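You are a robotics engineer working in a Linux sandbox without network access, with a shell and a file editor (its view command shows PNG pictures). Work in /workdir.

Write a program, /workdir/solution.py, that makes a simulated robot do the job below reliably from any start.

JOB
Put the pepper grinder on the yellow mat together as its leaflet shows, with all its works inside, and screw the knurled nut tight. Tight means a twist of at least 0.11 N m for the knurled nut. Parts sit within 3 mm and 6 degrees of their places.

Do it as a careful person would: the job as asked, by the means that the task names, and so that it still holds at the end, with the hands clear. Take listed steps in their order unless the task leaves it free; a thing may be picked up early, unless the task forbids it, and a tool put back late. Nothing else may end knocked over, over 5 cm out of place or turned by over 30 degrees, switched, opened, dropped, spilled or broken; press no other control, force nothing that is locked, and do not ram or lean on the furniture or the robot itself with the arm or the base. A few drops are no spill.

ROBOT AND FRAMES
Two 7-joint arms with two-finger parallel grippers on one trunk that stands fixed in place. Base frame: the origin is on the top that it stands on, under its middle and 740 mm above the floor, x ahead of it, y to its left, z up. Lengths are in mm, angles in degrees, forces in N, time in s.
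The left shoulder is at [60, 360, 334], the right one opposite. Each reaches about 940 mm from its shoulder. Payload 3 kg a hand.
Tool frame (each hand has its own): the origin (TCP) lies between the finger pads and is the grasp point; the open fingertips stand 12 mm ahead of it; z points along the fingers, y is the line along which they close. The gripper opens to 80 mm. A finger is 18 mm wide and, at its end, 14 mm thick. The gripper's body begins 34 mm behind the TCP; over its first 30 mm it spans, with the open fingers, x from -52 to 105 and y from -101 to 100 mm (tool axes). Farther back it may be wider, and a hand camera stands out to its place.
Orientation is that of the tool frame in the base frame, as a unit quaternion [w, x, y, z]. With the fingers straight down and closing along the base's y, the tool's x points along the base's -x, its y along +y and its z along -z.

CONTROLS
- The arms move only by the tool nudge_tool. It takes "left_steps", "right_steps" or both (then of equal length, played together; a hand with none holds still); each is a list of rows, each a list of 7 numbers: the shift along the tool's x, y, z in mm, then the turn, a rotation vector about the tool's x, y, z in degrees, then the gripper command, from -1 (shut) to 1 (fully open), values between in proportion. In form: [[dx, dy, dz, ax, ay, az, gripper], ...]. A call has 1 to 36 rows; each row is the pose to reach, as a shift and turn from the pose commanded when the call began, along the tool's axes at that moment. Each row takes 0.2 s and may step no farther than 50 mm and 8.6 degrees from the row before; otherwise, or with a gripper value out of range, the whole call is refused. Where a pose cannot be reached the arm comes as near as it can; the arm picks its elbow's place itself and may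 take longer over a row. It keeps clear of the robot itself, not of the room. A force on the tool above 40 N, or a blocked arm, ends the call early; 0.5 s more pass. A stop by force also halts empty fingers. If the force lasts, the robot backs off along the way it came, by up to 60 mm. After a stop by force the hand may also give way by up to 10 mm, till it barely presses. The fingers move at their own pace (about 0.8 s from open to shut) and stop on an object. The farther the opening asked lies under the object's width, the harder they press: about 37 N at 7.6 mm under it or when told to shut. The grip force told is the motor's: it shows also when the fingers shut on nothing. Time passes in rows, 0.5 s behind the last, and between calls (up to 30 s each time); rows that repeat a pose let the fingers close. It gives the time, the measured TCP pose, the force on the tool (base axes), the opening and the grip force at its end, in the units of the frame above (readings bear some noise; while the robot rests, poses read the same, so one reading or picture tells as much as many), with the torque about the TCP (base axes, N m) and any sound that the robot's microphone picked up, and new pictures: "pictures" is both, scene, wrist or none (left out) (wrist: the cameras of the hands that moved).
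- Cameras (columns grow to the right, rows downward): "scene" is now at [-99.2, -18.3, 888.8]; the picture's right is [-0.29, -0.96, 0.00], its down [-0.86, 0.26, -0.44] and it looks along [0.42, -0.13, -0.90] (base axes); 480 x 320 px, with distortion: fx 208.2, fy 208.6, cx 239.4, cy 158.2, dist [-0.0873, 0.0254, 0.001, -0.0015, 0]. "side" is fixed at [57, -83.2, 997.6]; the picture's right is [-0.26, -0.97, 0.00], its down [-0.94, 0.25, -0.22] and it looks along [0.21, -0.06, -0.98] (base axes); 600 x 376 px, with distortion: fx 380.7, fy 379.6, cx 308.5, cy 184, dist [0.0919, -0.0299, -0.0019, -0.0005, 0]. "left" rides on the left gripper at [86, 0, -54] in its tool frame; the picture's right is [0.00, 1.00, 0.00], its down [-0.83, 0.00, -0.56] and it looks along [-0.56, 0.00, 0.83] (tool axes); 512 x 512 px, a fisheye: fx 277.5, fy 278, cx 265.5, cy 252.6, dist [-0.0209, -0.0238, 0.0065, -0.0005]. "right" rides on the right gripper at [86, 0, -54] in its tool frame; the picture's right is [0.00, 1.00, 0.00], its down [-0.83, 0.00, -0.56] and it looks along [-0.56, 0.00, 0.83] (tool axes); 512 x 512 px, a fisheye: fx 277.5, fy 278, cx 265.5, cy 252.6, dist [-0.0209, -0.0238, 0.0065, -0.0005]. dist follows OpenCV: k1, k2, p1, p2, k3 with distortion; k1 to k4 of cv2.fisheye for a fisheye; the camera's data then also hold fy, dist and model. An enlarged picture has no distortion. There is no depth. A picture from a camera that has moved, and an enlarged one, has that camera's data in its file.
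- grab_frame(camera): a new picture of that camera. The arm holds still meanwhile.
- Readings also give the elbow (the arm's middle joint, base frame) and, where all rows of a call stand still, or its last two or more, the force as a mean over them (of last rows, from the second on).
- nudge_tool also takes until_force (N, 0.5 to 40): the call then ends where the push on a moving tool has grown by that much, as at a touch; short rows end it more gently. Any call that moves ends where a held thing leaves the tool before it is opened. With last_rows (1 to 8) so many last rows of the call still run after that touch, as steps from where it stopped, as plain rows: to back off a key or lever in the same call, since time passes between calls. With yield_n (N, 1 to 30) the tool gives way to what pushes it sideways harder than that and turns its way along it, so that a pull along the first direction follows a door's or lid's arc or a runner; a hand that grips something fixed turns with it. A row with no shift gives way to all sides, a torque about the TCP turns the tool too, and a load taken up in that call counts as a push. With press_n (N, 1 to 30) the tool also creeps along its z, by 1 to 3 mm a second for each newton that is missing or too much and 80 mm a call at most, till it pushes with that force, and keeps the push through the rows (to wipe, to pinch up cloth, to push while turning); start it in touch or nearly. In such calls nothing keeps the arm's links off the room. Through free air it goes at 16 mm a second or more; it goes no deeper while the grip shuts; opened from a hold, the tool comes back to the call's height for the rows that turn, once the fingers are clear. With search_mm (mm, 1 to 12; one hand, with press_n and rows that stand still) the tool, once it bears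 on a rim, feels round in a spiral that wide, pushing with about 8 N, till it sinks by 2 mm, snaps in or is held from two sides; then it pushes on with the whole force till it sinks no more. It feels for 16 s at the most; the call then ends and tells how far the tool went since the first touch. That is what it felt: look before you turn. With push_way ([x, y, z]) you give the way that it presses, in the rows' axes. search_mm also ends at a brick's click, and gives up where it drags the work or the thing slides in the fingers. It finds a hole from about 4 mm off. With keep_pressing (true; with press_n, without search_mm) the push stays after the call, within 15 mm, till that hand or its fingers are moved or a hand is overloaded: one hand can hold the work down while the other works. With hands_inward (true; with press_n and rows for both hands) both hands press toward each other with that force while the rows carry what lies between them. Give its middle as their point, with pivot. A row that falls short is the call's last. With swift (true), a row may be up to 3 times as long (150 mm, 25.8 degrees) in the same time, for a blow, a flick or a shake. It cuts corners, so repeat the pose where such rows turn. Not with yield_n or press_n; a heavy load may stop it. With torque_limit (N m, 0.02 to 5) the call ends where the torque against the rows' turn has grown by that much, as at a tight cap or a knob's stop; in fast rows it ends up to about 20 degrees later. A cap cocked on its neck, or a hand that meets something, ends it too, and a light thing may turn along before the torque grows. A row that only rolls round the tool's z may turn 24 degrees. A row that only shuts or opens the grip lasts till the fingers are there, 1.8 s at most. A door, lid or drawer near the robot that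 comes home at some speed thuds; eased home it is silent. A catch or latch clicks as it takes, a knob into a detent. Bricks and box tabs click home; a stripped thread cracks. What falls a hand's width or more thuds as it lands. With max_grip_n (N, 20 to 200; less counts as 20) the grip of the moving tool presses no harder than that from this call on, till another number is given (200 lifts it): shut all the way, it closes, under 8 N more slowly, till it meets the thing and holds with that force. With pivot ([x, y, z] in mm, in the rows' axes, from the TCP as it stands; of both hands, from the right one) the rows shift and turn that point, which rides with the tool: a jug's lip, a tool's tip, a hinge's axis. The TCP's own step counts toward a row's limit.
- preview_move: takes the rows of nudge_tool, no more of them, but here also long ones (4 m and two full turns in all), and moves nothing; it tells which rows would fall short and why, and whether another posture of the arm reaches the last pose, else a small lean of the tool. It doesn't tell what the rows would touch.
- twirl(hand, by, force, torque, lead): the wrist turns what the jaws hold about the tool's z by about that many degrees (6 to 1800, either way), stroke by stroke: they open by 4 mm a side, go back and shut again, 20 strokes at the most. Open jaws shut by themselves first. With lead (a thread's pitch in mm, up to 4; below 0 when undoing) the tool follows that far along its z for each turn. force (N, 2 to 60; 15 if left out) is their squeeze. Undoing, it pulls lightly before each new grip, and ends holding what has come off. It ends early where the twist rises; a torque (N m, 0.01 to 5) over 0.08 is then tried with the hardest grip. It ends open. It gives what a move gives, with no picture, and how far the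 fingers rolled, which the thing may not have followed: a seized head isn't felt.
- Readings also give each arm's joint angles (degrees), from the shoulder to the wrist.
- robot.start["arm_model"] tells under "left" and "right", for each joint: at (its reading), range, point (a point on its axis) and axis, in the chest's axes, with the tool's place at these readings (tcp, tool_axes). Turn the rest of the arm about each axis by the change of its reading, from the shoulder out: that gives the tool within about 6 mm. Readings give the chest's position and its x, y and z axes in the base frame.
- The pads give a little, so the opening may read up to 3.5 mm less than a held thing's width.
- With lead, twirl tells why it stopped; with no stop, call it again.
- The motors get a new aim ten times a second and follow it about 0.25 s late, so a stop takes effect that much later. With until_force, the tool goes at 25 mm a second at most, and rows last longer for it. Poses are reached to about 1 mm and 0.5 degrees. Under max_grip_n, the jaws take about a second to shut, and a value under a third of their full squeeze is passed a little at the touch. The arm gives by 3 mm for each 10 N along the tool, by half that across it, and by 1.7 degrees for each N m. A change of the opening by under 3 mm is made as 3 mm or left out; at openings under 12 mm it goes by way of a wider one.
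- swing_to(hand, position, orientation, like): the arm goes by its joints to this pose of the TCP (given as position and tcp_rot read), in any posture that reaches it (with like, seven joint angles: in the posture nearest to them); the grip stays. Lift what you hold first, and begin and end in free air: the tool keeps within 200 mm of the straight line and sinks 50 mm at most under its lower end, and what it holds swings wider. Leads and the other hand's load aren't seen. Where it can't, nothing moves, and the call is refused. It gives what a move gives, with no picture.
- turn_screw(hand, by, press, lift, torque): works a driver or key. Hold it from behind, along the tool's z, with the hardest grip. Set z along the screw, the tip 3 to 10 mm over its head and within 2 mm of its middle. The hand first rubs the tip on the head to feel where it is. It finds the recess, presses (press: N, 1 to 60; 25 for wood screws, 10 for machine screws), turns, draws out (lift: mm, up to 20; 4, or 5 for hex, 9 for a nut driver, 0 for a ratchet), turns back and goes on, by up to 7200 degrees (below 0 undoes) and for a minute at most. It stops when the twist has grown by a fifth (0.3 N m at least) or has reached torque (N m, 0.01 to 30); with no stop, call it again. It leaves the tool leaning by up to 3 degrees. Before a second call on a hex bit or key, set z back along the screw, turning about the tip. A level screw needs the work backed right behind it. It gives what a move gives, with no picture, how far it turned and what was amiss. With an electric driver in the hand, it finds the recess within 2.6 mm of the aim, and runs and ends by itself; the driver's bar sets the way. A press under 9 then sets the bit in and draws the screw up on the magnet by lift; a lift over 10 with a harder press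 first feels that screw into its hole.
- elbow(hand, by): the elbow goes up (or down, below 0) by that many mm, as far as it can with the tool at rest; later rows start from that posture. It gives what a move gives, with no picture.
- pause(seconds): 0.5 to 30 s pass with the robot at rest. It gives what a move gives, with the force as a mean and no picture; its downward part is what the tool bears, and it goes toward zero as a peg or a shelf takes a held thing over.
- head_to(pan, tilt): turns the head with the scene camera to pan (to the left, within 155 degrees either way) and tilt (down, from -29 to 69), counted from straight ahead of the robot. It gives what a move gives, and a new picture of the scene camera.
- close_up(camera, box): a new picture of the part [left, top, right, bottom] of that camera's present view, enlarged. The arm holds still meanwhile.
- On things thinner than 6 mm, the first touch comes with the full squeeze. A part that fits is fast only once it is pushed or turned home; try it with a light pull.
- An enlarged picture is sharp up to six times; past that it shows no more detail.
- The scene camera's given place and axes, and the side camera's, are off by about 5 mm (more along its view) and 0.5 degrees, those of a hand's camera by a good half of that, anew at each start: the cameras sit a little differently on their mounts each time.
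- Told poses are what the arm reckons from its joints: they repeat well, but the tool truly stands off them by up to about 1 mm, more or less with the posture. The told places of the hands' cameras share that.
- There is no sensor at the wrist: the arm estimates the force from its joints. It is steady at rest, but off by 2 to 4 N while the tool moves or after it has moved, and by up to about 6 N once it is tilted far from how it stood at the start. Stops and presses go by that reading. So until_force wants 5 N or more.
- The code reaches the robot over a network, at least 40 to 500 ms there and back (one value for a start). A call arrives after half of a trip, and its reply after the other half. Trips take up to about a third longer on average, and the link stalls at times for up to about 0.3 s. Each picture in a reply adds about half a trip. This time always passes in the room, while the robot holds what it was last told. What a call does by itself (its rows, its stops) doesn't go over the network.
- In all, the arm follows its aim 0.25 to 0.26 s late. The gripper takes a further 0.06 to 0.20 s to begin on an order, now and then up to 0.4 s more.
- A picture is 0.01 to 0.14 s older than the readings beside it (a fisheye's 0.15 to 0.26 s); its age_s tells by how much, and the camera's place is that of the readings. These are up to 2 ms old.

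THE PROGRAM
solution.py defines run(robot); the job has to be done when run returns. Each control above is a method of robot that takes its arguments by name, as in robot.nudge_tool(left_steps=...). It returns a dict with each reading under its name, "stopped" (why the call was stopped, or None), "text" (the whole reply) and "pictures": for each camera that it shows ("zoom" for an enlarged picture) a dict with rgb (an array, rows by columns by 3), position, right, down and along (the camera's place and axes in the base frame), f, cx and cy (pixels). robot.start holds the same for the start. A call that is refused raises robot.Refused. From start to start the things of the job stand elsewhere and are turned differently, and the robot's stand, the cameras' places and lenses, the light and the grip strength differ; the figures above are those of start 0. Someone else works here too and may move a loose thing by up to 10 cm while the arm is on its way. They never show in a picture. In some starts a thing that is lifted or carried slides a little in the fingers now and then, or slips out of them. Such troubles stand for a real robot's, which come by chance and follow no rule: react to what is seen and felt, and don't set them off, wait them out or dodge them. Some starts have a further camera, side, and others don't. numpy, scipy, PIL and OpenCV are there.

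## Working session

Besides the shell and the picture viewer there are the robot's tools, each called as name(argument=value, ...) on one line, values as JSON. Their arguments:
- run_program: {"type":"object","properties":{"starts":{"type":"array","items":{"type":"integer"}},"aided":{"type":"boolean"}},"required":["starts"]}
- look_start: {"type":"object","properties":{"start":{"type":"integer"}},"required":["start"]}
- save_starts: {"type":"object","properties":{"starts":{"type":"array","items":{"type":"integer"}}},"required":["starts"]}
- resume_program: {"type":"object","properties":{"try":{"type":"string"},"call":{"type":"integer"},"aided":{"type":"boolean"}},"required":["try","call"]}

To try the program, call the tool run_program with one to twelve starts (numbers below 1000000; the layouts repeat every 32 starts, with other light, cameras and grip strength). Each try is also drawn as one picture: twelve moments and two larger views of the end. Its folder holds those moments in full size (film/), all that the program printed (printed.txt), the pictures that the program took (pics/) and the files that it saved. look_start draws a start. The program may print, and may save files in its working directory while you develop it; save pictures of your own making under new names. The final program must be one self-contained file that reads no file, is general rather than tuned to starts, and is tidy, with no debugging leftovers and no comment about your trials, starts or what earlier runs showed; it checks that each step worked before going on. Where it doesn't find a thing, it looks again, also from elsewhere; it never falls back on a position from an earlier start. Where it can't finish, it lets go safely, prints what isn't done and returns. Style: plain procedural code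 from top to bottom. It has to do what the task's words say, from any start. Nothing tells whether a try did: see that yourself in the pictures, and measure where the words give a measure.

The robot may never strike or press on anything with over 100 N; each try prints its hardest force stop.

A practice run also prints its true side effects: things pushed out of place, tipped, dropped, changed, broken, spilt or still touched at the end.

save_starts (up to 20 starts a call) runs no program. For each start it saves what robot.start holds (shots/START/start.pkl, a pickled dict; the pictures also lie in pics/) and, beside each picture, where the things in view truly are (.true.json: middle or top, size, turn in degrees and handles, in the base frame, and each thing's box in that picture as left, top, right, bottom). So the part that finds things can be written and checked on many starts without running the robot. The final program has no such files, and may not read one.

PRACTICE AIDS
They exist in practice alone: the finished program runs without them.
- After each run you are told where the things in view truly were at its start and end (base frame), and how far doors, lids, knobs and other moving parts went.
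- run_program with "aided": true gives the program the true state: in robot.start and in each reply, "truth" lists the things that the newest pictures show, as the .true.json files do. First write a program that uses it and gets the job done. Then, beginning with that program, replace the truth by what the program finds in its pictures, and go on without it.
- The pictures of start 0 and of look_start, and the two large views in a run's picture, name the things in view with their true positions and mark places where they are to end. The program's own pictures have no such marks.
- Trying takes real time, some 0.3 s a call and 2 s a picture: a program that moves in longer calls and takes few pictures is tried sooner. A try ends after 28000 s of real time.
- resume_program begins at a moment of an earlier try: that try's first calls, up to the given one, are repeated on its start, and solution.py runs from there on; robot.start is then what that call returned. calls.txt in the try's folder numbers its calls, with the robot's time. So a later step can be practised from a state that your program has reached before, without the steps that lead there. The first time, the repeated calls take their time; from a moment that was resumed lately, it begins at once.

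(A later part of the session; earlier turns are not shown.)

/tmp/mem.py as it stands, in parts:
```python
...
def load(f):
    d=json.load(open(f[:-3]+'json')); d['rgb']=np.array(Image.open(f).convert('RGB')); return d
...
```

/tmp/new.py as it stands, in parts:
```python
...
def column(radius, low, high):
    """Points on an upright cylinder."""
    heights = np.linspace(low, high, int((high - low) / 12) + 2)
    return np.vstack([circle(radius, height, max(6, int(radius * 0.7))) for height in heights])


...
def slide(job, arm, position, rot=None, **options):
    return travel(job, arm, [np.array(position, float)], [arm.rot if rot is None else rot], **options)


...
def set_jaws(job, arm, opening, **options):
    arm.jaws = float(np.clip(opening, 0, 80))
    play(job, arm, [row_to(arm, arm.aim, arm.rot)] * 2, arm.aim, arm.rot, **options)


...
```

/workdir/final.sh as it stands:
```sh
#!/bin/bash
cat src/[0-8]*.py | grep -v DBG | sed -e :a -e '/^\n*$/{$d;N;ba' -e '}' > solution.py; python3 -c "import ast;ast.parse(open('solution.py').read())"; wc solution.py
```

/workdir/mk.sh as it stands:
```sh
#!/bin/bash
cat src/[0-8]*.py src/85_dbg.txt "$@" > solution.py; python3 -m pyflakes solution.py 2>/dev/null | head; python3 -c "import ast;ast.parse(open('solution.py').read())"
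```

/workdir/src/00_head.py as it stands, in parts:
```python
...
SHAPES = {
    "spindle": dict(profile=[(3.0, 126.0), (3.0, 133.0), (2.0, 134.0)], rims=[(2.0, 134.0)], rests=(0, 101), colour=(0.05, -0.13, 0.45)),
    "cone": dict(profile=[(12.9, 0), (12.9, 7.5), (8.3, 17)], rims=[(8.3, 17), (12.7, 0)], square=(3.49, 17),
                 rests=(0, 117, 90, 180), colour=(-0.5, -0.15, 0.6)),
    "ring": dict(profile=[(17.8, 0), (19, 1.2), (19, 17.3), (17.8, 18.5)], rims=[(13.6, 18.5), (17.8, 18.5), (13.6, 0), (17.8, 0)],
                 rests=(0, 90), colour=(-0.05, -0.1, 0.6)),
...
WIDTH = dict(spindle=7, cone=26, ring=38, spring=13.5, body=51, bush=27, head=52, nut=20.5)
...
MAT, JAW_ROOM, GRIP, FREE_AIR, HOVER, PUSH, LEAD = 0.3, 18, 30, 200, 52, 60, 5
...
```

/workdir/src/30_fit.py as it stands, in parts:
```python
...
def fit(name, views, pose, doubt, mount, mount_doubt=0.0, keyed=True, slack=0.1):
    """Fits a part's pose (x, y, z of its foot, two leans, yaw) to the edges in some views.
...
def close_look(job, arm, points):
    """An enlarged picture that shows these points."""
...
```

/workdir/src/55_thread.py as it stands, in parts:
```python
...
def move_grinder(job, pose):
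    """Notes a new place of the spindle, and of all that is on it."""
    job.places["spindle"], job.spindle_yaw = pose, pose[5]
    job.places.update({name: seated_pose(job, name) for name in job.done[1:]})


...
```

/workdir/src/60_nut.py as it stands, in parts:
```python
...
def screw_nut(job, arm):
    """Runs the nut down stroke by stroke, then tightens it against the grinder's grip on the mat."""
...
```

```bash
cd /workdir && cat > /tmp/h74.txt <<'E'
_mj=make_job
def make_job(robot):
    robot.start['pictures']=pickle.load(open('/workdir/shots/1/start.pkl','rb'))['pictures']
    return _mj(robot)
def rel(a,b): return (TRUTH[a][3]-TRUTH[b][3]+45)%90-45 if a in TRUTH and b in TRUTH else 99
_play=play
def play(job,arm,rows,position,rot,**o):
    import inspect
    r=_play(job,arm,rows,position,rot,**o)
    tag='/'.join(f.function for f in inspect.stack(0)[1:5])
    print(f'  [{NOW[0]}] RELP head %.0f cone %.0f'%(rel('head','spindle'),rel('cone','spindle')),'spindle',TRUTH.get('spindle'),'z %.1f F'%arm.position[2],arm.force,'open %.0f'%arm.opening,RAW['nut'].get('foot_top_z'),r,tag)
    return r
def _run(robot):
    job=make_job(robot); arm=job.arms['right']; job.done=list(SHAPES)[:-1]
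    robot.grab_frame(camera='right'); arm.jaws=WIDTH['nut']+JAW_ROOM
    print('OUT start',arm.position,arm.opening,'REL',rel('head','spindle'),RAW['nut'].get('foot_top_z'),TRUTH['nut'])
    pose=np.array([*arm.position[:2],arm.position[2]-17,0,0,0])
    view=close_look(job,arm,column(14,0,18)+pose[:3])
    seen=fit('nut',[view],pose,[.01]*6,np.zeros(6),np.array([3,3,3,.1,.1,.1]))
    arm.mount,arm.mount_doubt=seen.mount,np.zeros(6); print('OUT mount',seen.mount,seen.found)
    move_grinder(job,np.array([*pose[:2],MAT,0,0,0])); job.places['nut']=pose
    screw_nut(job,arm); print('OUT end REL',rel('head','spindle'))
    set_jaws(job,arm,80); slide(job,arm,[*arm.aim[:2],300])
E
./mk.sh /tmp/h74.txt
```

```text
(no output)
```

resume_program(try="070_start74", call=324, aided=true)

```text
start 74: the program ran to its end; ended at 1015 s after 198 calls; force stops 0; side effects: none; picture: runs/071_start74/film.png
truly, at the start (base frame, mm): grinder spindle middle [402.0, -119.0, 67.0], turned 158.0 degrees; grinding cone middle [470.0, -7.0, 9.0], turned 175.0 degrees; grinding ring middle [180.0, -4.0, 9.0], turned 52.0 degrees; grinder spring middle [205.0, -257.0, 10.0], turned 69.0 degrees; grinder body middle [431.0, -253.0, 43.0], turned 103.0 degrees; guide bush middle [320.0, -81.0, 6.0], turned 46.0 degrees; grinder head middle [349.0, -283.0, 18.0], turned -97.0 degrees; knurled nut middle [434.0, -389.0, 9.0], turned -166.0 degrees; leaflet middle [608.0, -165.0, 133.0], turned -91.0 degrees; leaflet middle [634.0, 295.0, 133.0], turned -90.0 degrees; cheese slate middle [425.0, 95.0, 7.0], turned -90.0 degrees; goat cheese box middle [425.0, 180.0, 14.0], turned -80.0 degrees; leaflet middle [951.0, 105.0, 133.0], turned 90.0 degrees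; cheese safe roof middle [290.0, 132.0, 16.0], turned -90.0 degrees
truly, at the end (base frame, mm): grinder spindle middle [400.0, -118.0, 67.0], turned 34.0 degrees; grinding cone middle [400.0, -118.0, 15.0], turned -148.0 degrees; grinding ring middle [400.0, -117.0, 15.0], turned -116.0 degrees; grinder spring middle [400.0, -117.0, 33.0], turned -85.0 degrees; grinder body middle [400.0, -118.0, 49.0], turned -148.0 degrees; guide bush middle [400.0, -118.0, 93.0], turned 16.0 degrees; grinder head middle [400.0, -118.0, 110.0], turned 124.0 degrees; knurled nut middle [400.0, -118.0, 136.0], turned -71.0 degrees; leaflet middle [608.0, -165.0, 133.0], turned -91.0 degrees; cheese slate middle [425.0, 95.0, 7.0], turned -90.0 degrees; gauze panel middle [346.0, 450.0, 48.0], turned -90.0 degrees; gauze panel middle [388.0, 450.0, 48.0], turned -90.0 degrees; gauze panel middle [304.0, 450.0, 48.0], turned -90.0 degrees; gauze panel middle [262.0, 450.0, 48.0], turned -90.0 degrees; cheese safe roof middle [290.0, 132.0, 16.0], turned -90.0 degrees; cheese safe frame middle [328.0, 295.0, 57.0], turned -90.0 degrees
[1] OUT start [ 400.4 -117.8  148.8] 38.9 REL -5.0 [133.0, 150.0] [ 400. -117.  142.  155.    0.]
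[2] OUT mount [ 2.33 -2.05 -0.13 -0.01 -0.01  0.  ] [0.6]
[196] OUT end REL 0.0
[198] calls 198 cpu 3.207387188
```

```bash
cd /workdir && cp old/final_v3.py solution.py; R=$(ls -d runs/071* | tail -1); grep "RELP\|DBG net\|OUT\|>>" $R/log.txt | awk '{k=""; for(i=1;i<=NF;i++) if($i=="head"){k=$(i+1); break}; if(k!=p || /net|OUT|square|>>/) {print}; p=k}' | cut -c1-190 | head -70
```

```text
OUT start [ 400.4 -117.8  148.8] 38.9 REL -5.0 [133.0, 150.0] [ 400. -117.  142.  155.    0.]
OUT mount [ 2.33 -2.05 -0.13 -0.01 -0.01  0.  ] [0.6]
  [3] RELP head -5 cone -3 spindle [ 400. -117.   67.  147.    0.] z 148.8 F [1.1 0.  1.7] open 39 [133.0, 150.0] True travel/slide/look_at_nut/screw_nut
  [47] RELP head -5 cone -3 spindle [ 401. -118.   67.  141.    0.] z 145.1 F [1.  0.3 0.4] open 39 [129.0, 146.0] True travel/slide/look_at_nut/square_head
  [48] RELP head -5 cone -3 spindle [ 401. -118.   67.  141.    0.] z 145.1 F [ 1.4 -0.1 -0.1] open 39 [129.0, 146.0] True wind/look_at_nut/square_head/screw_nut
  [50] RELP head -5 cone -3 spindle [ 401. -118.   67.  141.    0.] z 159.6 F [1.4 0.3 1. ] open 70 [129.0, 146.0] True travel/slide/close_on/square_head
  [51] RELP head -5 cone -3 spindle [ 401. -118.   67.  141.    0.] z 118.0 F [0.  0.  0.7] open 70 [129.0, 146.0] True travel/slide/close_on/square_head
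  [52] RELP head -5 cone -3 spindle [ 401. -118.   67.  141.    0.] z 118.0 F [0.1 0.1 0.7] open 50 [129.0, 146.0] True set_jaws/close_on/square_head/screw_nut
  [53] RELP head 8 cone -3 spindle [ 401. -118.   67.  148.    0.] z 118.0 F [ 0.8 -0.4  0.9] open 50 [129.0, 146.0] True wind/square_head/screw_nut/_run
  [54] RELP head 2 cone -3 spindle [ 401. -118.   67.  148.    0.] z 118.0 F [ 0.6 -0.8  1. ] open 50 [129.0, 146.0] True wind/square_head/screw_nut/_run
  [55] RELP head 2 cone -3 spindle [ 401. -118.   67.  148.    0.] z 118.0 F [ 0.6 -0.8  0.8] open 70 [129.0, 146.0] True set_jaws/square_head/screw_nut/_run
  [56] RELP head 2 cone -3 spindle [ 401. -118.   67.  148.    0.] z 145.0 F [0.4 0.4 1. ] open 70 [129.0, 146.0] True travel/slide/square_head/screw_nut
  [57] RELP head 2 cone -3 spindle [ 401. -118.   67.  148.    0.] z 145.0 F [0.4 0.3 1. ] open 39 [129.0, 146.0] True set_jaws/square_head/screw_nut/_run
  [105] RELP head 1 cone -2 spindle [ 402. -118.   67.   -8.    0.] z 143.3 F [ 0.7  1.4 17.1] open 20 [128.0, 145.0] True wind/twists_felt/tighten/screw_nut
  [106] RELP head 2 cone -1 spindle [ 403. -118.   67.  -28.    0.] z 143.3 F [ 1.7 -1.8 16.8] open 20 [128.0, 145.0] True wind/twists_felt/tighten/screw_nut
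  [109] RELP head 1 cone -1 spindle [ 402. -118.   67.  -85.    0.] z 143.2 F [ 2.2 -0.9 16.4] open 20 [128.0, 145.0] True wind/twists_felt/tighten/screw_nut
DBG net 0.1673405515212594 9.5
  [116] RELP head 1 cone -2 spindle [ 401. -118.   67. -161.    0.] z 144.7 F [1.1 0.  0.1] open 39 [128.0, 145.0] True travel/slide/look_at_nut/tighten
  [142] RELP head 0 cone -2 spindle [ 402. -118.   67.  128.    0.] z 143.1 F [ 1.9 -1.1 17. ] open 20 [128.0, 145.0] True wind/twists_felt/tighten/screw_nut
  [143] RELP head 1 cone -2 spindle [ 402. -118.   67.  109.    0.] z 143.1 F [ 1.9 -0.1 15.5] open 20 [128.0, 145.0] True wind/twists_felt/tighten/screw_nut
  [144] RELP head 0 cone -2 spindle [ 402. -117.   67.   90.    0.] z 143.1 F [ 1.6  0.3 16.3] open 20 [128.0, 145.0] True wind/twists_felt/tighten/screw_nut
  [145] RELP head 1 cone -1 spindle [ 402. -118.   67.   70.    0.] z 143.1 F [ 1.6 -1.6 17.5] open 20 [128.0, 145.0] True wind/twists_felt/tighten/screw_nut
  [151] RELP head 0 cone -2 spindle [ 402. -118.   67.  -44.    0.] z 143.0 F [ 0.  -2.6 16.4] open 20 [128.0, 145.0] True wind/twists_felt/tighten/screw_nut
  [153] RELP head 1 cone -1 spindle [ 401. -118.   68.  -64.    1.] z 143.4 F [ 3.5 -0.1  1.7] open 20 [128.0, 145.0] True travel/slide/release_nut/tighten
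DBG net 0.117445371430425 9.5
  [155] RELP head 1 cone -1 spindle [ 401. -118.   67.  -64.    0.] z 145.3 F [ 1.5 -0.5  1.2] open 39 [128.0, 145.0] True travel/slide/look_at_nut/tighten
  [177] RELP head 0 cone -2 spindle [ 401. -118.   67.  -63.    1.] z 143.5 F [-2.  -2.6 20.7] open 20 [128.0, 145.0] True travel/slide/grip_nut/tighten
  [178] RELP head 1 cone -1 spindle [ 403. -117.   67.  -81.    0.] z 143.1 F [ 2.3 -0.6 18.6] open 20 [128.0, 145.0] True wind/twists_felt/tighten/screw_nut
  [180] RELP head 0 cone -2 spindle [ 403. -118.   67. -117.    0.] z 143.1 F [ 1.2 -0.7 18.7] open 20 [128.0, 145.0] True wind/twists_felt/tighten/screw_nut
  [185] RELP head 1 cone -1 spindle [ 402. -117.   67.  148.    0.] z 142.9 F [ 1.7  0.2 17.2] open 20 [128.0, 145.0] True wind/twists_felt/tighten/screw_nut
  [188] RELP head 0 cone -1 spindle [ 402. -118.   67.   91.    0.] z 142.9 F [ 2.  -1.1 18.5] open 20 [128.0, 145.0] True wind/twists_felt/tighten/screw_nut
DBG net 0.2000388088040752 10.0
  [194] RELP head 0 cone -2 spindle [ 400. -118.   67.   34.    0.] z 145.3 F [ 0.9 -0.7  1.2] open 39 [128.0, 145.0] True travel/slide/look_at_nut/screw_nut
OUT end REL 0.0
  [197] RELP head 0 cone -2 spindle [ 400. -118.   67.   34.    0.] z 145.1 F [ 1.6 -0.6  0.4] open 80 [128.0, 145.0] True set_jaws/_run/run/<module>
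```

```bash
cd /workdir && ./final.sh && cp solution.py old/final_v5.py && cmp solution.py /tmp/new.py && grep -c "DBG\|TRUTH\|truth" solution.py; ls runs | sed 's/.*start//' | sort -nu | tr '\n' ' '
```

```text
 1748 11631 89528 solution.py
0
0 1 2 3 4 5 6 7 8 9 10 11 12 13 14 15 16 17 18 19 20 21 22 23 24 25 26 27 28 29 30 31 32 33 36 39 41 46 47 64 65 66 67 68 69 70 71 72 73 74 75 76 77 78 79 80 81 82 83 84 85 86 87 88 89 90 91 92 93 94 95 97 99 
```

run_program(starts=[110,129,35,60,62,44,42,34,37,38])

```text
start 110: the program ran to its end; ended at 1125 s after 595 calls; force stops 0; side effects: none; picture: runs/072_start110/film.png
truly, at the start (base frame, mm): grinder spindle middle [467.0, -200.0, 67.0], turned -18.0 degrees; grinding cone middle [362.0, -141.0, 9.0], turned 144.0 degrees; grinding ring middle [279.0, -173.0, 9.0], turned 59.0 degrees; grinder spring middle [285.0, -269.0, 10.0], turned 138.0 degrees; grinder body middle [465.0, -74.0, 43.0], turned 87.0 degrees; guide bush middle [337.0, -89.0, 6.0], turned 99.0 degrees; grinder head middle [369.0, -308.0, 18.0], turned -91.0 degrees; knurled nut middle [365.0, -371.0, 9.0], turned -119.0 degrees; leaflet middle [640.0, -197.0, 133.0], turned -90.0 degrees; cheese slate middle [425.0, 95.0, 7.0], turned -90.0 degrees; leaflet middle [634.0, 295.0, 133.0], turned -90.0 degrees; goat cheese box middle [425.0, 180.0, 14.0], turned -80.0 degrees; cheese safe roof middle [290.0, 132.0, 16.0], turned -90.0 degrees; leaflet middle [951.0, 105.0, 133.0], turned 90.0 degrees; cheese safe frame middle [328.0, 295.0, 57.0], turned -90.0 degrees
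truly, at the end (base frame, mm): grinder spindle middle [464.0, -197.0, 67.0], turned -150.0 degrees; grinding cone middle [464.0, -197.0, 15.0], turned -151.0 degrees; grinding ring middle [464.0, -197.0, 15.0], turned -12.0 degrees; grinder spring middle [464.0, -197.0, 33.0], turned 106.0 degrees; grinder body middle [465.0, -197.0, 49.0], turned -100.0 degrees; guide bush middle [464.0, -197.0, 92.0], turned -113.0 degrees; grinder head middle [464.0, -197.0, 110.0], turned -151.0 degrees; knurled nut middle [464.0, -197.0, 136.0], turned -41.0 degrees; leaflet middle [640.0, -197.0, 133.0], turned -90.0 degrees; cheese slate middle [425.0, 95.0, 7.0], turned -90.0 degrees; gauze panel middle [346.0, 450.0, 48.0], turned -90.0 degrees; gauze panel middle [388.0, 450.0, 48.0], turned -90.0 degrees; gauze panel middle [304.0, 450.0, 48.0], turned -90.0 degrees; gauze panel middle [262.0, 450.0, 48.0], turned -90.0 degrees; cheese safe frame middle [328.0, 295.0, 57.0], turned -90.0 degrees; panel holder middle [325.0, 450.0, 9.0], turned -90.0 degrees
The pepper grinder is put together and its nut is tight.

start 129: the program ran to its end; ended at 1054 s after 560 calls; force stops 0; side effects: none; picture: runs/072_start129/film.png
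truly, at the start (base frame, mm): grinder spindle middle [452.0, -218.0, 67.0], turned -98.0 degrees; grinding cone middle [160.0, -256.0, 9.0], turned -76.0 degrees; grinding ring middle [290.0, -124.0, 9.0], turned 81.0 degrees; grinder spring middle [419.0, -290.0, 10.0], turned 32.0 degrees; grinder body middle [172.0, -98.0, 43.0], turned 11.0 degrees; guide bush middle [435.0, -100.0, 6.0], turned -82.0 degrees; grinder head middle [336.0, -281.0, 18.0], turned -112.0 degrees; knurled nut middle [266.0, -192.0, 9.0], turned 31.0 degrees; leaflet middle [636.0, -200.0, 133.0], turned -88.0 degrees; cheese slate middle [425.0, 95.0, 7.0], turned -90.0 degrees
truly, at the end (base frame, mm): grinder spindle middle [454.0, -220.0, 67.0], turned 154.0 degrees; grinding cone middle [454.0, -220.0, 15.0], turned 64.0 degrees; grinding ring middle [453.0, -220.0, 15.0], turned 11.0 degrees; grinder spring middle [454.0, -220.0, 33.0], turned 115.0 degrees; grinder body middle [453.0, -220.0, 49.0], turned -58.0 degrees; guide bush middle [453.0, -220.0, 93.0], turned 148.0 degrees; grinder head middle [454.0, -220.0, 110.0], turned -118.0 degrees; knurled nut middle [454.0, -220.0, 136.0], turned 67.0 degrees; leaflet middle [636.0, -200.0, 133.0], turned -88.0 degrees; gauze panel middle [346.0, 450.0, 48.0], turned -90.0 degrees; gauze panel middle [388.0, 450.0, 48.0], turned -90.0 degrees; gauze panel middle [304.0, 450.0, 48.0], turned -90.0 degrees; cheese slate middle [425.0, 95.0, 7.0], turned -90.0 degrees; gauze panel middle [262.0, 450.0, 48.0], turned -90.0 degrees; cheese safe frame middle [328.0, 295.0, 57.0], turned -90.0 degrees; panel holder middle [325.0, 450.0, 9.0], turned -90.0 degrees
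The pepper grinder is put together and its nut is tight.

start 35: the program ran to its end; ended at 1481 s after 673 calls; force stops 0; side effects: none; picture: runs/072_start35/film.png
truly, at the start (base frame, mm): grinder spindle middle [252.0, -229.0, 67.0], turned 41.0 degrees; grinding cone middle [304.0, -127.0, 9.0], turned -97.0 degrees; grinding ring middle [417.0, -96.0, 9.0], turned 19.0 degrees; grinder spring middle [315.0, -76.0, 10.0], turned 106.0 degrees; grinder body middle [111.0, -80.0, 43.0], turned 107.0 degrees; guide bush middle [321.0, -346.0, 6.0], turned 17.0 degrees; grinder head middle [344.0, -192.0, 18.0], turned 85.0 degrees; knurled nut middle [325.0, -297.0, 9.0], turned 5.0 degrees; leaflet middle [626.0, -193.0, 133.0], turned -90.0 degrees; cheese slate middle [425.0, 95.0, 7.0], turned -90.0 degrees; goat cheese box middle [425.0, 180.0, 14.0], turned -80.0 degrees
truly, at the end (base frame, mm): grinder spindle middle [413.0, -171.0, 67.0], turned -27.0 degrees; grinding cone middle [413.0, -171.0, 15.0], turned 153.0 degrees; grinding ring middle [412.0, -170.0, 15.0], turned 126.0 degrees; grinder spring middle [413.0, -170.0, 33.0], turned -9.0 degrees; grinder body middle [412.0, -170.0, 49.0], turned 54.0 degrees; guide bush middle [412.0, -171.0, 92.0], turned 65.0 degrees; grinder head middle [412.0, -171.0, 110.0], turned 62.0 degrees; knurled nut middle [413.0, -171.0, 136.0], turned -22.0 degrees; leaflet middle [628.0, -194.0, 133.0], turned -89.0 degrees; cheese slate middle [425.0, 95.0, 7.0], turned -90.0 degrees; gauze panel middle [346.0, 450.0, 48.0], turned -90.0 degrees; gauze panel middle [388.0, 450.0, 48.0], turned -90.0 degrees; gauze panel middle [304.0, 450.0, 48.0], turned -90.0 degrees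; gauze panel middle [262.0, 450.0, 48.0], turned -90.0 degrees; cheese safe roof middle [290.0, 132.0, 16.0], turned -90.0 degrees; cheese safe frame middle [328.0, 295.0, 57.0], turned -90.0 degrees
Looking round again: the bush slipped out of the fingers.
Looking round again: the head slipped out of the fingers.
Looking round again: the head slipped out of the fingers.
The pepper grinder is put together and its nut is tight.

start 60: the program ran to its end; ended at 1069 s after 537 calls; force stops 0; side effects: none; picture: runs/072_start60/film.png
truly, at the start (base frame, mm): grinder spindle middle [291.0, -266.0, 67.0], turned -86.0 degrees; grinding cone middle [184.0, -300.0, 9.0], turned -137.0 degrees; grinding ring middle [181.0, -620.0, 9.0], turned 139.0 degrees; grinder spring middle [300.0, -428.0, 10.0], turned 121.0 degrees; grinder body middle [364.0, -415.0, 43.0], turned 131.0 degrees; guide bush middle [335.0, -544.0, 6.0], turned -110.0 degrees; grinder head middle [363.0, -188.0, 18.0], turned -88.0 degrees; knurled nut middle [467.0, -264.0, 9.0], turned 156.0 degrees; leaflet middle [634.0, 95.0, 133.0], turned -90.0 degrees; goat cheese box middle [425.0, -20.0, 14.0], turned -80.0 degrees; cheese slate middle [425.0, -105.0, 7.0], turned -90.0 degrees; leaflet middle [634.0, -400.0, 133.0], turned -90.0 degrees; cheese safe frame middle [328.0, 95.0, 57.0], turned -90.0 degrees; leaflet middle [951.0, -95.0, 133.0], turned 90.0 degrees; gauze panel middle [388.0, 250.0, 48.0], turned -90.0 degrees; cheese safe roof middle [290.0, -68.0, 16.0], turned -90.0 degrees
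truly, at the end (base frame, mm): grinder spindle middle [429.0, -534.0, 67.0], turned 100.0 degrees; grinding cone middle [429.0, -534.0, 15.0], turned 10.0 degrees; grinding ring middle [430.0, -535.0, 15.0], turned 123.0 degrees; grinder body middle [430.0, -535.0, 49.0], turned 53.0 degrees; guide bush middle [429.0, -534.0, 92.0], turned -96.0 degrees; grinder head middle [429.0, -534.0, 110.0], turned -81.0 degrees; knurled nut middle [429.0, -534.0, 136.0], turned 177.0 degrees; leaflet middle [634.0, -400.0, 133.0], turned -90.0 degrees; gauze panel middle [346.0, 250.0, 48.0], turned -90.0 degrees; gauze panel middle [388.0, 250.0, 48.0], turned -90.0 degrees; gauze panel middle [304.0, 250.0, 48.0], turned -90.0 degrees; gauze panel middle [262.0, 250.0, 48.0], turned -90.0 degrees; panel holder middle [325.0, 250.0, 9.0], turned -90.0 degrees
The pepper grinder is put together and its nut is tight.

start 62: the program ran to its end; ended at 1136 s after 581 calls; force stops 0; side effects: none; picture: runs/072_start62/film.png
truly, at the start (base frame, mm): grinder spindle middle [333.0, -172.0, 67.0], turned 177.0 degrees; grinding cone middle [446.0, -201.0, 9.0], turned 54.0 degrees; grinding ring middle [244.0, -193.0, 9.0], turned 85.0 degrees; grinder spring middle [273.0, -293.0, 10.0], turned 175.0 degrees; grinder body middle [465.0, -56.0, 43.0], turned 106.0 degrees; guide bush middle [432.0, -263.0, 6.0], turned 58.0 degrees; grinder head middle [180.0, -108.0, 18.0], turned -171.0 degrees; knurled nut middle [378.0, -49.0, 9.0], turned 71.0 degrees; leaflet middle [638.0, -183.0, 133.0], turned -89.0 degrees; leaflet middle [634.0, 295.0, 133.0], turned -90.0 degrees; cheese slate middle [425.0, 95.0, 7.0], turned -90.0 degrees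; leaflet middle [951.0, 105.0, 133.0], turned 90.0 degrees; goat cheese box middle [425.0, 180.0, 14.0], turned -80.0 degrees
truly, at the end (base frame, mm): grinder spindle middle [385.0, -136.0, 67.0], turned 87.0 degrees; grinding cone middle [385.0, -136.0, 15.0], turned 177.0 degrees; grinding ring middle [385.0, -137.0, 15.0], turned -5.0 degrees; grinder spring middle [384.0, -136.0, 33.0], turned 86.0 degrees; grinder body middle [385.0, -136.0, 49.0], turned -47.0 degrees; guide bush middle [384.0, -136.0, 92.0], turned -179.0 degrees; grinder head middle [385.0, -136.0, 110.0], turned 86.0 degrees; knurled nut middle [385.0, -136.0, 136.0], turned -144.0 degrees; cheese slate middle [425.0, 95.0, 7.0], turned -90.0 degrees; leaflet middle [638.0, -183.0, 133.0], turned -89.0 degrees; cheese safe roof middle [290.0, 132.0, 16.0], turned -90.0 degrees; gauze panel middle [346.0, 450.0, 48.0], turned -90.0 degrees; gauze panel middle [388.0, 450.0, 48.0], turned -90.0 degrees; gauze panel middle [304.0, 450.0, 48.0], turned -90.0 degrees; gauze panel middle [262.0, 450.0, 48.0], turned -90.0 degrees; cheese safe frame middle [328.0, 295.0, 57.0], turned -90.0 degrees
Looking round again: the ring slipped out of the fingers.
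The pepper grinder is put together and its nut is tight.

start 44: the program ran to its end; ended at 1055 s after 568 calls; force stops 0; side effects: none; picture: runs/072_start44/film.png
truly, at the start (base frame, mm): grinder spindle middle [363.0, -339.0, 67.0], turned 2.0 degrees; grinding cone middle [232.0, -210.0, 9.0], turned 97.0 degrees; grinding ring middle [204.0, -292.0, 9.0], turned 97.0 degrees; grinder spring middle [194.0, -145.0, 10.0], turned -33.0 degrees; grinder body middle [126.0, -207.0, 43.0], turned 77.0 degrees; guide bush middle [276.0, -59.0, 6.0], turned 167.0 degrees; grinder head middle [422.0, -98.0, 18.0], turned 82.0 degrees; knurled nut middle [498.0, -131.0, 9.0], turned 140.0 degrees; leaflet middle [639.0, -168.0, 133.0], turned -91.0 degrees; cheese slate middle [425.0, 95.0, 7.0], turned -90.0 degrees; goat cheese box middle [425.0, 180.0, 14.0], turned -80.0 degrees
truly, at the end (base frame, mm): grinder spindle middle [425.0, -232.0, 67.0], turned -110.0 degrees; grinding cone middle [425.0, -232.0, 15.0], turned -19.0 degrees; grinding ring middle [425.0, -231.0, 15.0], turned 5.0 degrees; grinder spring middle [424.0, -231.0, 33.0], turned 134.0 degrees; grinder body middle [425.0, -231.0, 49.0], turned -74.0 degrees; guide bush middle [425.0, -232.0, 92.0], turned 14.0 degrees; grinder head middle [425.0, -232.0, 110.0], turned 69.0 degrees; knurled nut middle [425.0, -232.0, 136.0], turned -160.0 degrees; leaflet middle [639.0, -168.0, 133.0], turned -91.0 degrees; gauze panel middle [346.0, 450.0, 48.0], turned -90.0 degrees; gauze panel middle [388.0, 450.0, 48.0], turned -90.0 degrees; gauze panel middle [304.0, 450.0, 48.0], turned -90.0 degrees; gauze panel middle [262.0, 450.0, 48.0], turned -90.0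 degrees; cheese slate middle [425.0, 95.0, 7.0], turned -90.0 degrees; cheese safe frame middle [328.0, 295.0, 57.0], turned -90.0 degrees; panel holder middle [325.0, 450.0, 9.0], turned -90.0 degrees
Looking round again: the fingers didn't shut on the nut.
The pepper grinder is put together and its nut is tight.

start 42: the program ran to its end; ended at 1111 s after 570 calls; force stops 0; side effects: none; picture: runs/072_start42/film.png
truly, at the start (base frame, mm): grinder spindle middle [402.0, -119.0, 67.0], turned 158.0 degrees; grinding cone middle [470.0, -7.0, 9.0], turned 175.0 degrees; grinding ring middle [180.0, -4.0, 9.0], turned 52.0 degrees; grinder spring middle [205.0, -257.0, 10.0], turned 69.0 degrees; grinder body middle [431.0, -253.0, 43.0], turned 103.0 degrees; guide bush middle [320.0, -81.0, 6.0], turned 46.0 degrees; grinder head middle [349.0, -283.0, 18.0], turned -97.0 degrees; knurled nut middle [434.0, -389.0, 9.0], turned -166.0 degrees; leaflet middle [608.0, -165.0, 133.0], turned -91.0 degrees; cheese slate middle [425.0, 95.0, 7.0], turned -90.0 degrees; leaflet middle [634.0, 295.0, 133.0], turned -90.0 degrees; goat cheese box middle [425.0, 180.0, 14.0], turned -80.0 degrees; cheese safe roof middle [290.0, 132.0, 16.0], turned -90.0 degrees
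truly, at the end (base frame, mm): grinder spindle middle [396.0, -112.0, 67.0], turned 21.0 degrees; grinding cone middle [396.0, -112.0, 15.0], turned -160.0 degrees; grinding ring middle [395.0, -112.0, 15.0], turned -115.0 degrees; grinder spring middle [396.0, -112.0, 33.0], turned -67.0 degrees; grinder body middle [395.0, -111.0, 49.0], turned 12.0 degrees; guide bush middle [395.0, -112.0, 92.0], turned -4.0 degrees; grinder head middle [396.0, -112.0, 110.0], turned 110.0 degrees; knurled nut middle [396.0, -112.0, 136.0], turned -77.0 degrees; leaflet middle [608.0, -165.0, 133.0], turned -91.0 degrees; cheese slate middle [425.0, 95.0, 7.0], turned -90.0 degrees; cheese safe roof middle [290.0, 132.0, 16.0], turned -90.0 degrees; gauze panel middle [346.0, 450.0, 48.0], turned -90.0 degrees; gauze panel middle [388.0, 450.0, 48.0], turned -90.0 degrees; gauze panel middle [304.0, 450.0, 48.0], turned -90.0 degrees; goat cheese box middle [425.0, 180.0, 14.0], turned -80.0 degrees; gauze panel middle [262.0, 450.0, 48.0], turned -90.0 degrees
Looking round again: the ring is not where it was.
The pepper grinder is put together and its nut is tight.

start 34: the program ran to its end; ended at 1202 s after 620 calls; force stops 0; side effects: none; picture: runs/072_start34/film.png
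truly, at the start (base frame, mm): grinder spindle middle [257.0, -257.0, 67.0], turned 83.0 degrees; grinding cone middle [374.0, -383.0, 9.0], turned 131.0 degrees; grinding ring middle [421.0, -452.0, 9.0], turned 75.0 degrees; grinder spring middle [288.0, -135.0, 10.0], turned -5.0 degrees; grinder body middle [452.0, -348.0, 43.0], turned -88.0 degrees; guide bush middle [356.0, -279.0, 6.0], turned 93.0 degrees; grinder head middle [249.0, -429.0, 18.0], turned -42.0 degrees; knurled nut middle [373.0, -219.0, 9.0], turned 7.0 degrees; cheese slate middle [425.0, -5.0, 7.0], turned -90.0 degrees; leaflet middle [634.0, 195.0, 133.0], turned -90.0 degrees; goat cheese box middle [425.0, 80.0, 14.0], turned -80.0 degrees; leaflet middle [637.0, -288.0, 133.0], turned -91.0 degrees; cheese safe roof middle [290.0, 32.0, 16.0], turned -90.0 degrees; cheese safe frame middle [328.0, 195.0, 57.0], turned -90.0 degrees
truly, at the end (base frame, mm): grinder spindle middle [419.0, -148.0, 67.0], turned -80.0 degrees; grinding cone middle [419.0, -148.0, 15.0], turned 11.0 degrees; grinding ring middle [419.0, -147.0, 15.0], turned -57.0 degrees; grinder spring middle [419.0, -148.0, 33.0], turned 72.0 degrees; grinder body middle [419.0, -148.0, 49.0], turned 139.0 degrees; guide bush middle [418.0, -148.0, 92.0], turned 174.0 degrees; grinder head middle [419.0, -148.0, 110.0], turned 100.0 degrees; knurled nut middle [419.0, -148.0, 136.0], turned 166.0 degrees; cheese slate middle [425.0, -5.0, 7.0], turned -90.0 degrees; cheese safe roof middle [290.0, 32.0, 16.0], turned -90.0 degrees; goat cheese box middle [425.0, 80.0, 14.0], turned -80.0 degrees; gauze panel middle [346.0, 350.0, 48.0], turned -90.0 degrees; gauze panel middle [388.0, 350.0, 48.0], turned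 -90.0 degrees; gauze panel middle [304.0, 350.0, 48.0], turned -90.0 degrees; leaflet middle [637.0, -288.0, 133.0], turned -91.0 degrees; gauze panel middle [262.0, 350.0, 48.0], turned -90.0 degrees
Looking round again: the body slipped out of the fingers.
The pepper grinder is put together and its nut is tight.

start 37: the program ran to its end; ended at 1224 s after 555 calls; force stops 0; side effects: none; picture: runs/072_start37/film.png
truly, at the start (base frame, mm): grinder spindle middle [454.0, -233.0, 67.0], turned -18.0 degrees; grinding cone middle [464.0, -168.0, 9.0], turned 87.0 degrees; grinding ring middle [325.0, -152.0, 9.0], turned 99.0 degrees; grinder spring middle [214.0, -269.0, 10.0], turned -152.0 degrees; grinder body middle [392.0, 12.0, 43.0], turned -77.0 degrees; guide bush middle [459.0, -318.0, 6.0], turned -146.0 degrees; grinder head middle [289.0, -364.0, 18.0], turned 46.0 degrees; knurled nut middle [313.0, -264.0, 9.0], turned 88.0 degrees; leaflet middle [622.0, -160.0, 133.0], turned -92.0 degrees; cheese slate middle [425.0, 95.0, 7.0], turned -90.0 degrees; goat cheese box middle [425.0, 180.0, 14.0], turned -80.0 degrees; cheese safe roof middle [290.0, 132.0, 16.0], turned -90.0 degrees; leaflet middle [634.0, 295.0, 133.0], turned -90.0 degrees; cheese safe frame middle [328.0, 295.0, 57.0], turned -90.0 degrees
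truly, at the end (base frame, mm): grinder spindle middle [450.0, -229.0, 67.0], turned 1.0 degrees; grinding cone middle [450.0, -229.0, 15.0], turned 86.0 degrees; grinding ring middle [451.0, -229.0, 15.0], turned 159.0 degrees; grinder spring middle [450.0, -229.0, 33.0], turned -47.0 degrees; grinder body middle [450.0, -229.0, 49.0], turned 35.0 degrees; guide bush middle [451.0, -229.0, 93.0], turned -16.0 degrees; grinder head middle [450.0, -229.0, 110.0], turned -179.0 degrees; knurled nut middle [450.0, -229.0, 136.0], turned -60.0 degrees; leaflet middle [622.0, -160.0, 133.0], turned -92.0 degrees; gauze panel middle [346.0, 450.0, 48.0], turned -90.0 degrees; gauze panel middle [388.0, 450.0, 48.0], turned -90.0 degrees; gauze panel middle [304.0, 450.0, 48.0], turned -90.0 degrees; gauze panel middle [262.0, 450.0, 48.0], turned -90.0 degrees; cheese slate middle [425.0, 95.0, 7.0], turned -90.0 degrees; cheese safe frame middle [328.0, 295.0, 57.0], turned -90.0 degrees; panel holder middle [325.0, 450.0, 9.0], turned -90.0 degrees
The pepper grinder is put together and its nut is tight.

start 38: the program ran to its end; ended at 514 s after 268 calls; force stops 0; side effects: none; picture: runs/072_start38/film.png
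truly, at the start (base frame, mm): grinder spindle middle [441.0, -198.0, 67.0], turned 134.0 degrees; grinding cone middle [253.0, -357.0, 9.0], turned -52.0 degrees; grinding ring middle [457.0, -377.0, 9.0], turned 72.0 degrees; grinder spring middle [266.0, -253.0, 10.0], turned -96.0 degrees; grinder body middle [165.0, -126.0, 43.0], turned 140.0 degrees; guide bush middle [332.0, -355.0, 6.0], turned -77.0 degrees; grinder head middle [440.0, -54.0, 18.0], turned 104.0 degrees; knurled nut middle [213.0, -264.0, 9.0], turned -80.0 degrees; leaflet middle [625.0, -179.0, 133.0], turned -91.0 degrees; cheese slate middle [425.0, 95.0, 7.0], turned -90.0 degrees; goat cheese box middle [425.0, 180.0, 14.0], turned -80.0 degrees; leaflet middle [634.0, 295.0, 133.0], turned -90.0 degrees; cheese safe roof middle [290.0, 132.0, 16.0], turned -90.0 degrees
truly, at the end (base frame, mm): grinder spindle middle [471.0, -180.0, 67.0], turned 139.0 degrees; grinding cone middle [470.0, -180.0, 15.0], turned 49.0 degrees; grinding ring middle [457.0, -377.0, 9.0], turned 72.0 degrees; grinder spring middle [266.0, -253.0, 10.0], turned -96.0 degrees; grinder body middle [165.0, -126.0, 43.0], turned 140.0 degrees; guide bush middle [332.0, -355.0, 6.0], turned -77.0 degrees; grinder head middle [440.0, -54.0, 18.0], turned 104.0 degrees; knurled nut middle [213.0, -264.0, 9.0], turned -80.0 degrees; gauze panel middle [346.0, 450.0, 48.0], turned -90.0 degrees; gauze panel middle [388.0, 450.0, 48.0], turned -90.0 degrees; gauze panel middle [304.0, 450.0, 48.0], turned -90.0 degrees; gauze panel middle [262.0, 450.0, 48.0], turned -90.0 degrees; cheese safe frame middle [328.0, 295.0, 57.0], turned -90.0 degrees; leaflet middle [625.0, -179.0, 133.0], turned -91.0 degrees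; panel holder middle [325.0, 450.0, 9.0], turned -90.0 degrees; thumb nut middle [219.0, 330.0, 8.0], turned -90.0 degrees
Looking round again: the cone is not where it was.
Looking round again: the cone slipped out of the fingers.
Looking round again: the fingers didn't shut on the spindle.
Not finished: the spindle is nowhere to be seen. Not fitted: cone, ring, spring, body, bush, head, nut.
```

```bash
cd /workdir; cmp solution.py old/final_v5.py && echo final; ls runs/072_start38/pics | grep png | tr '\n' ' '; echo; awk '$4!="nudge_tool" && $4!="close_up"' runs/072_start38/calls.txt | tr '\n' ';' | cut -c1-2500; echo; ls runs/072_start60/pics | grep png | tr '\n' ' '
```

```text
final
000_left.png 000_right.png 000_scene.png 000_side.png 007_right.png 011_right.png 012_zoom.png 013_zoom.png 014_zoom.png 015_zoom.png 016_zoom.png 017_zoom.png 018_zoom.png 019_zoom.png 021_zoom.png 025_right.png 026_zoom.png 027_zoom.png 028_zoom.png 029_zoom.png 030_zoom.png 031_zoom.png 032_zoom.png 033_zoom.png 034_zoom.png 039_zoom.png 045_zoom.png 051_zoom.png 058_zoom.png 063_right.png 064_zoom.png 065_zoom.png 066_zoom.png 067_zoom.png 068_zoom.png 069_zoom.png 070_zoom.png 071_zoom.png 072_zoom.png 077_right.png 078_zoom.png 079_zoom.png 080_zoom.png 081_zoom.png 082_zoom.png 083_zoom.png 084_zoom.png 085_zoom.png 086_zoom.png 091_zoom.png 097_zoom.png 103_zoom.png 110_zoom.png 117_zoom.png 124_zoom.png 129_zoom.png 131_zoom.png 132_zoom.png 142_right.png 143_zoom.png 144_zoom.png 145_zoom.png 146_zoom.png 147_zoom.png 148_zoom.png 149_zoom.png 150_zoom.png 151_zoom.png 155_right.png 156_zoom.png 157_zoom.png 158_zoom.png 159_zoom.png 160_zoom.png 161_zoom.png 162_zoom.png 163_zoom.png 164_zoom.png 168_right.png 169_zoom.png 170_zoom.png 171_zoom.png 172_zoom.png 173_zoom.png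 174_zoom.png 175_zoom.png 176_zoom.png 177_zoom.png 181_right.png 182_zoom.png 183_zoom.png 184_zoom.png 185_zoom.png 186_zoom.png 187_zoom.png 188_zoom.png 189_zoom.png 190_zoom.png 195_zoom.png 201_zoom.png 206_zoom.png 212_zoom.png 217_zoom.png 227_right.png 228_zoom.png 229_zoom.png 230_zoom.png 231_zoom.png 232_zoom.png 233_zoom.png 234_zoom.png 235_zoom.png 236_zoom.png 240_right.png 241_zoom.png 242_zoom.png 243_zoom.png 244_zoom.png 245_zoom.png 246_zoom.png 247_zoom.png 248_zoom.png 249_zoom.png 253_right.png 254_zoom.png 255_zoom.png 256_zoom.png 257_zoom.png 258_zoom.png 259_zoom.png 260_zoom.png 261_zoom.png 262_zoom.png 265_right.png 266_zoom.png 267_zoom.png 268_zoom.png 269_zoom.png 270_zoom.png 271_zoom.png 272_zoom.png 273_zoom.png 274_zoom.png 278_right.png 279_zoom.png 280_zoom.png 281_zoom.png 282_zoom.png 283_zoom.png 284_zoom.png 285_zoom.png 286_zoom.png 287_zoom.png 290_right.png 291_zoom.png 292_zoom.png 293_zoom.png 294_zoom.png 295_zoom.png 296_zoom.png 297_zoom.png 298_zoom.png 299_zoom.png 
2 6.8 s swing_to;5 11.7 s swing_to;6 11.9 s grab_frame;8 14.1 s swing_to;9 14.3 s grab_frame;20 24.0 s swing_to;21 24.2 s grab_frame;31 40.0 s swing_to;32 40.2 s preview_move;36 47.9 s swing_to;37 48.1 s preview_move;41 55.8 s swing_to;42 56.1 s preview_move;46 68.3 s swing_to;47 68.5 s preview_move;52 88.5 s swing_to;53 88.7 s grab_frame;64 98.2 s swing_to;65 98.4 s grab_frame;75 119.0 s swing_to;76 119.2 s preview_move;80 126.9 s swing_to;81 127.1 s preview_move;85 134.8 s swing_to;86 135.0 s preview_move;90 147.1 s swing_to;91 147.4 s preview_move;95 166.3 s swing_to;96 166.5 s preview_move;105 188.3 s swing_to;106 188.5 s preview_move;119 211.4 s swing_to;120 211.6 s grab_frame;131 221.9 s swing_to;132 222.3 s grab_frame;143 260.9 s swing_to;144 261.1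 s grab_frame;155 270.6 s swing_to;156 270.8 s grab_frame;166 306.5 s swing_to;167 306.8 s preview_move;171 316.9 s swing_to;172 317.1 s preview_move;176 326.4 s swing_to;177 326.6 s preview_move;181 338.7 s swing_to;182 338.9 s preview_move;186 351.3 s swing_to;187 351.5 s preview_move;197 373.0 s swing_to;198 373.2 s grab_frame;209 382.7 s swing_to;210 382.9 s grab_frame;221 419.9 s swing_to;222 420.1 s grab_frame;233 430.7 s swing_to;234 430.9 s grab_frame;245 469.6 s swing_to;246 469.8 s grab_frame;257 479.3 s swing_to;258 479.6 s grab_frame;

000_left.png 000_right.png 000_scene.png 000_side.png 008_right.png 012_right.png 013_zoom.png 014_zoom.png 015_zoom.png 016_zoom.png 017_zoom.png 018_zoom.png 019_zoom.png 020_zoom.png 021_zoom.png 025_right.png 026_zoom.png 027_zoom.png 028_zoom.png 029_zoom.png 030_zoom.png 031_zoom.png 032_zoom.png 033_zoom.png 034_zoom.png 040_zoom.png 048_zoom.png 053_zoom.png 064_zoom.png 070_zoom.png 076_zoom.png 083_zoom.png 090_zoom.png 097_zoom.png 103_zoom.png 105_zoom.png 106_zoom.png 120_zoom.png 121_zoom.png 127_zoom.png 133_zoom.png 139_zoom.png 141_zoom.png 142_zoom.png 155_zoom.png 156_zoom.png 166_zoom.png 173_zoom.png 179_zoom.png 181_zoom.png 182_zoom.png 194_zoom.png 195_zoom.png 201_zoom.png 208_zoom.png 213_zoom.png 215_zoom.png 216_zoom.png 228_zoom.png 229_zoom.png 235_zoom.png 241_zoom.png 247_zoom.png 249_zoom.png 250_zoom.png 262_zoom.png 264_zoom.png 285_zoom.png 286_zoom.png 292_zoom.png 298_zoom.png 304_zoom.png 306_zoom.png 307_zoom.png 318_zoom.png 332_zoom.png 333_zoom.png 339_zoom.png 344_zoom.png 350_zoom.png 355_zoom.png 361_zoom.png 367_zoom.png 372_zoom.png 374_zoom.png 375_zoom.png 386_zoom.png 395_zoom.png 405_zoom.png 415_zoom.png 424_zoom.png 434_zoom.png 444_zoom.png 453_zoom.png 463_zoom.png 465_zoom.png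 482_zoom.png 505_zoom.png 523_zoom.png 546_zoom.png 563_zoom.png 586_zoom.png 
```

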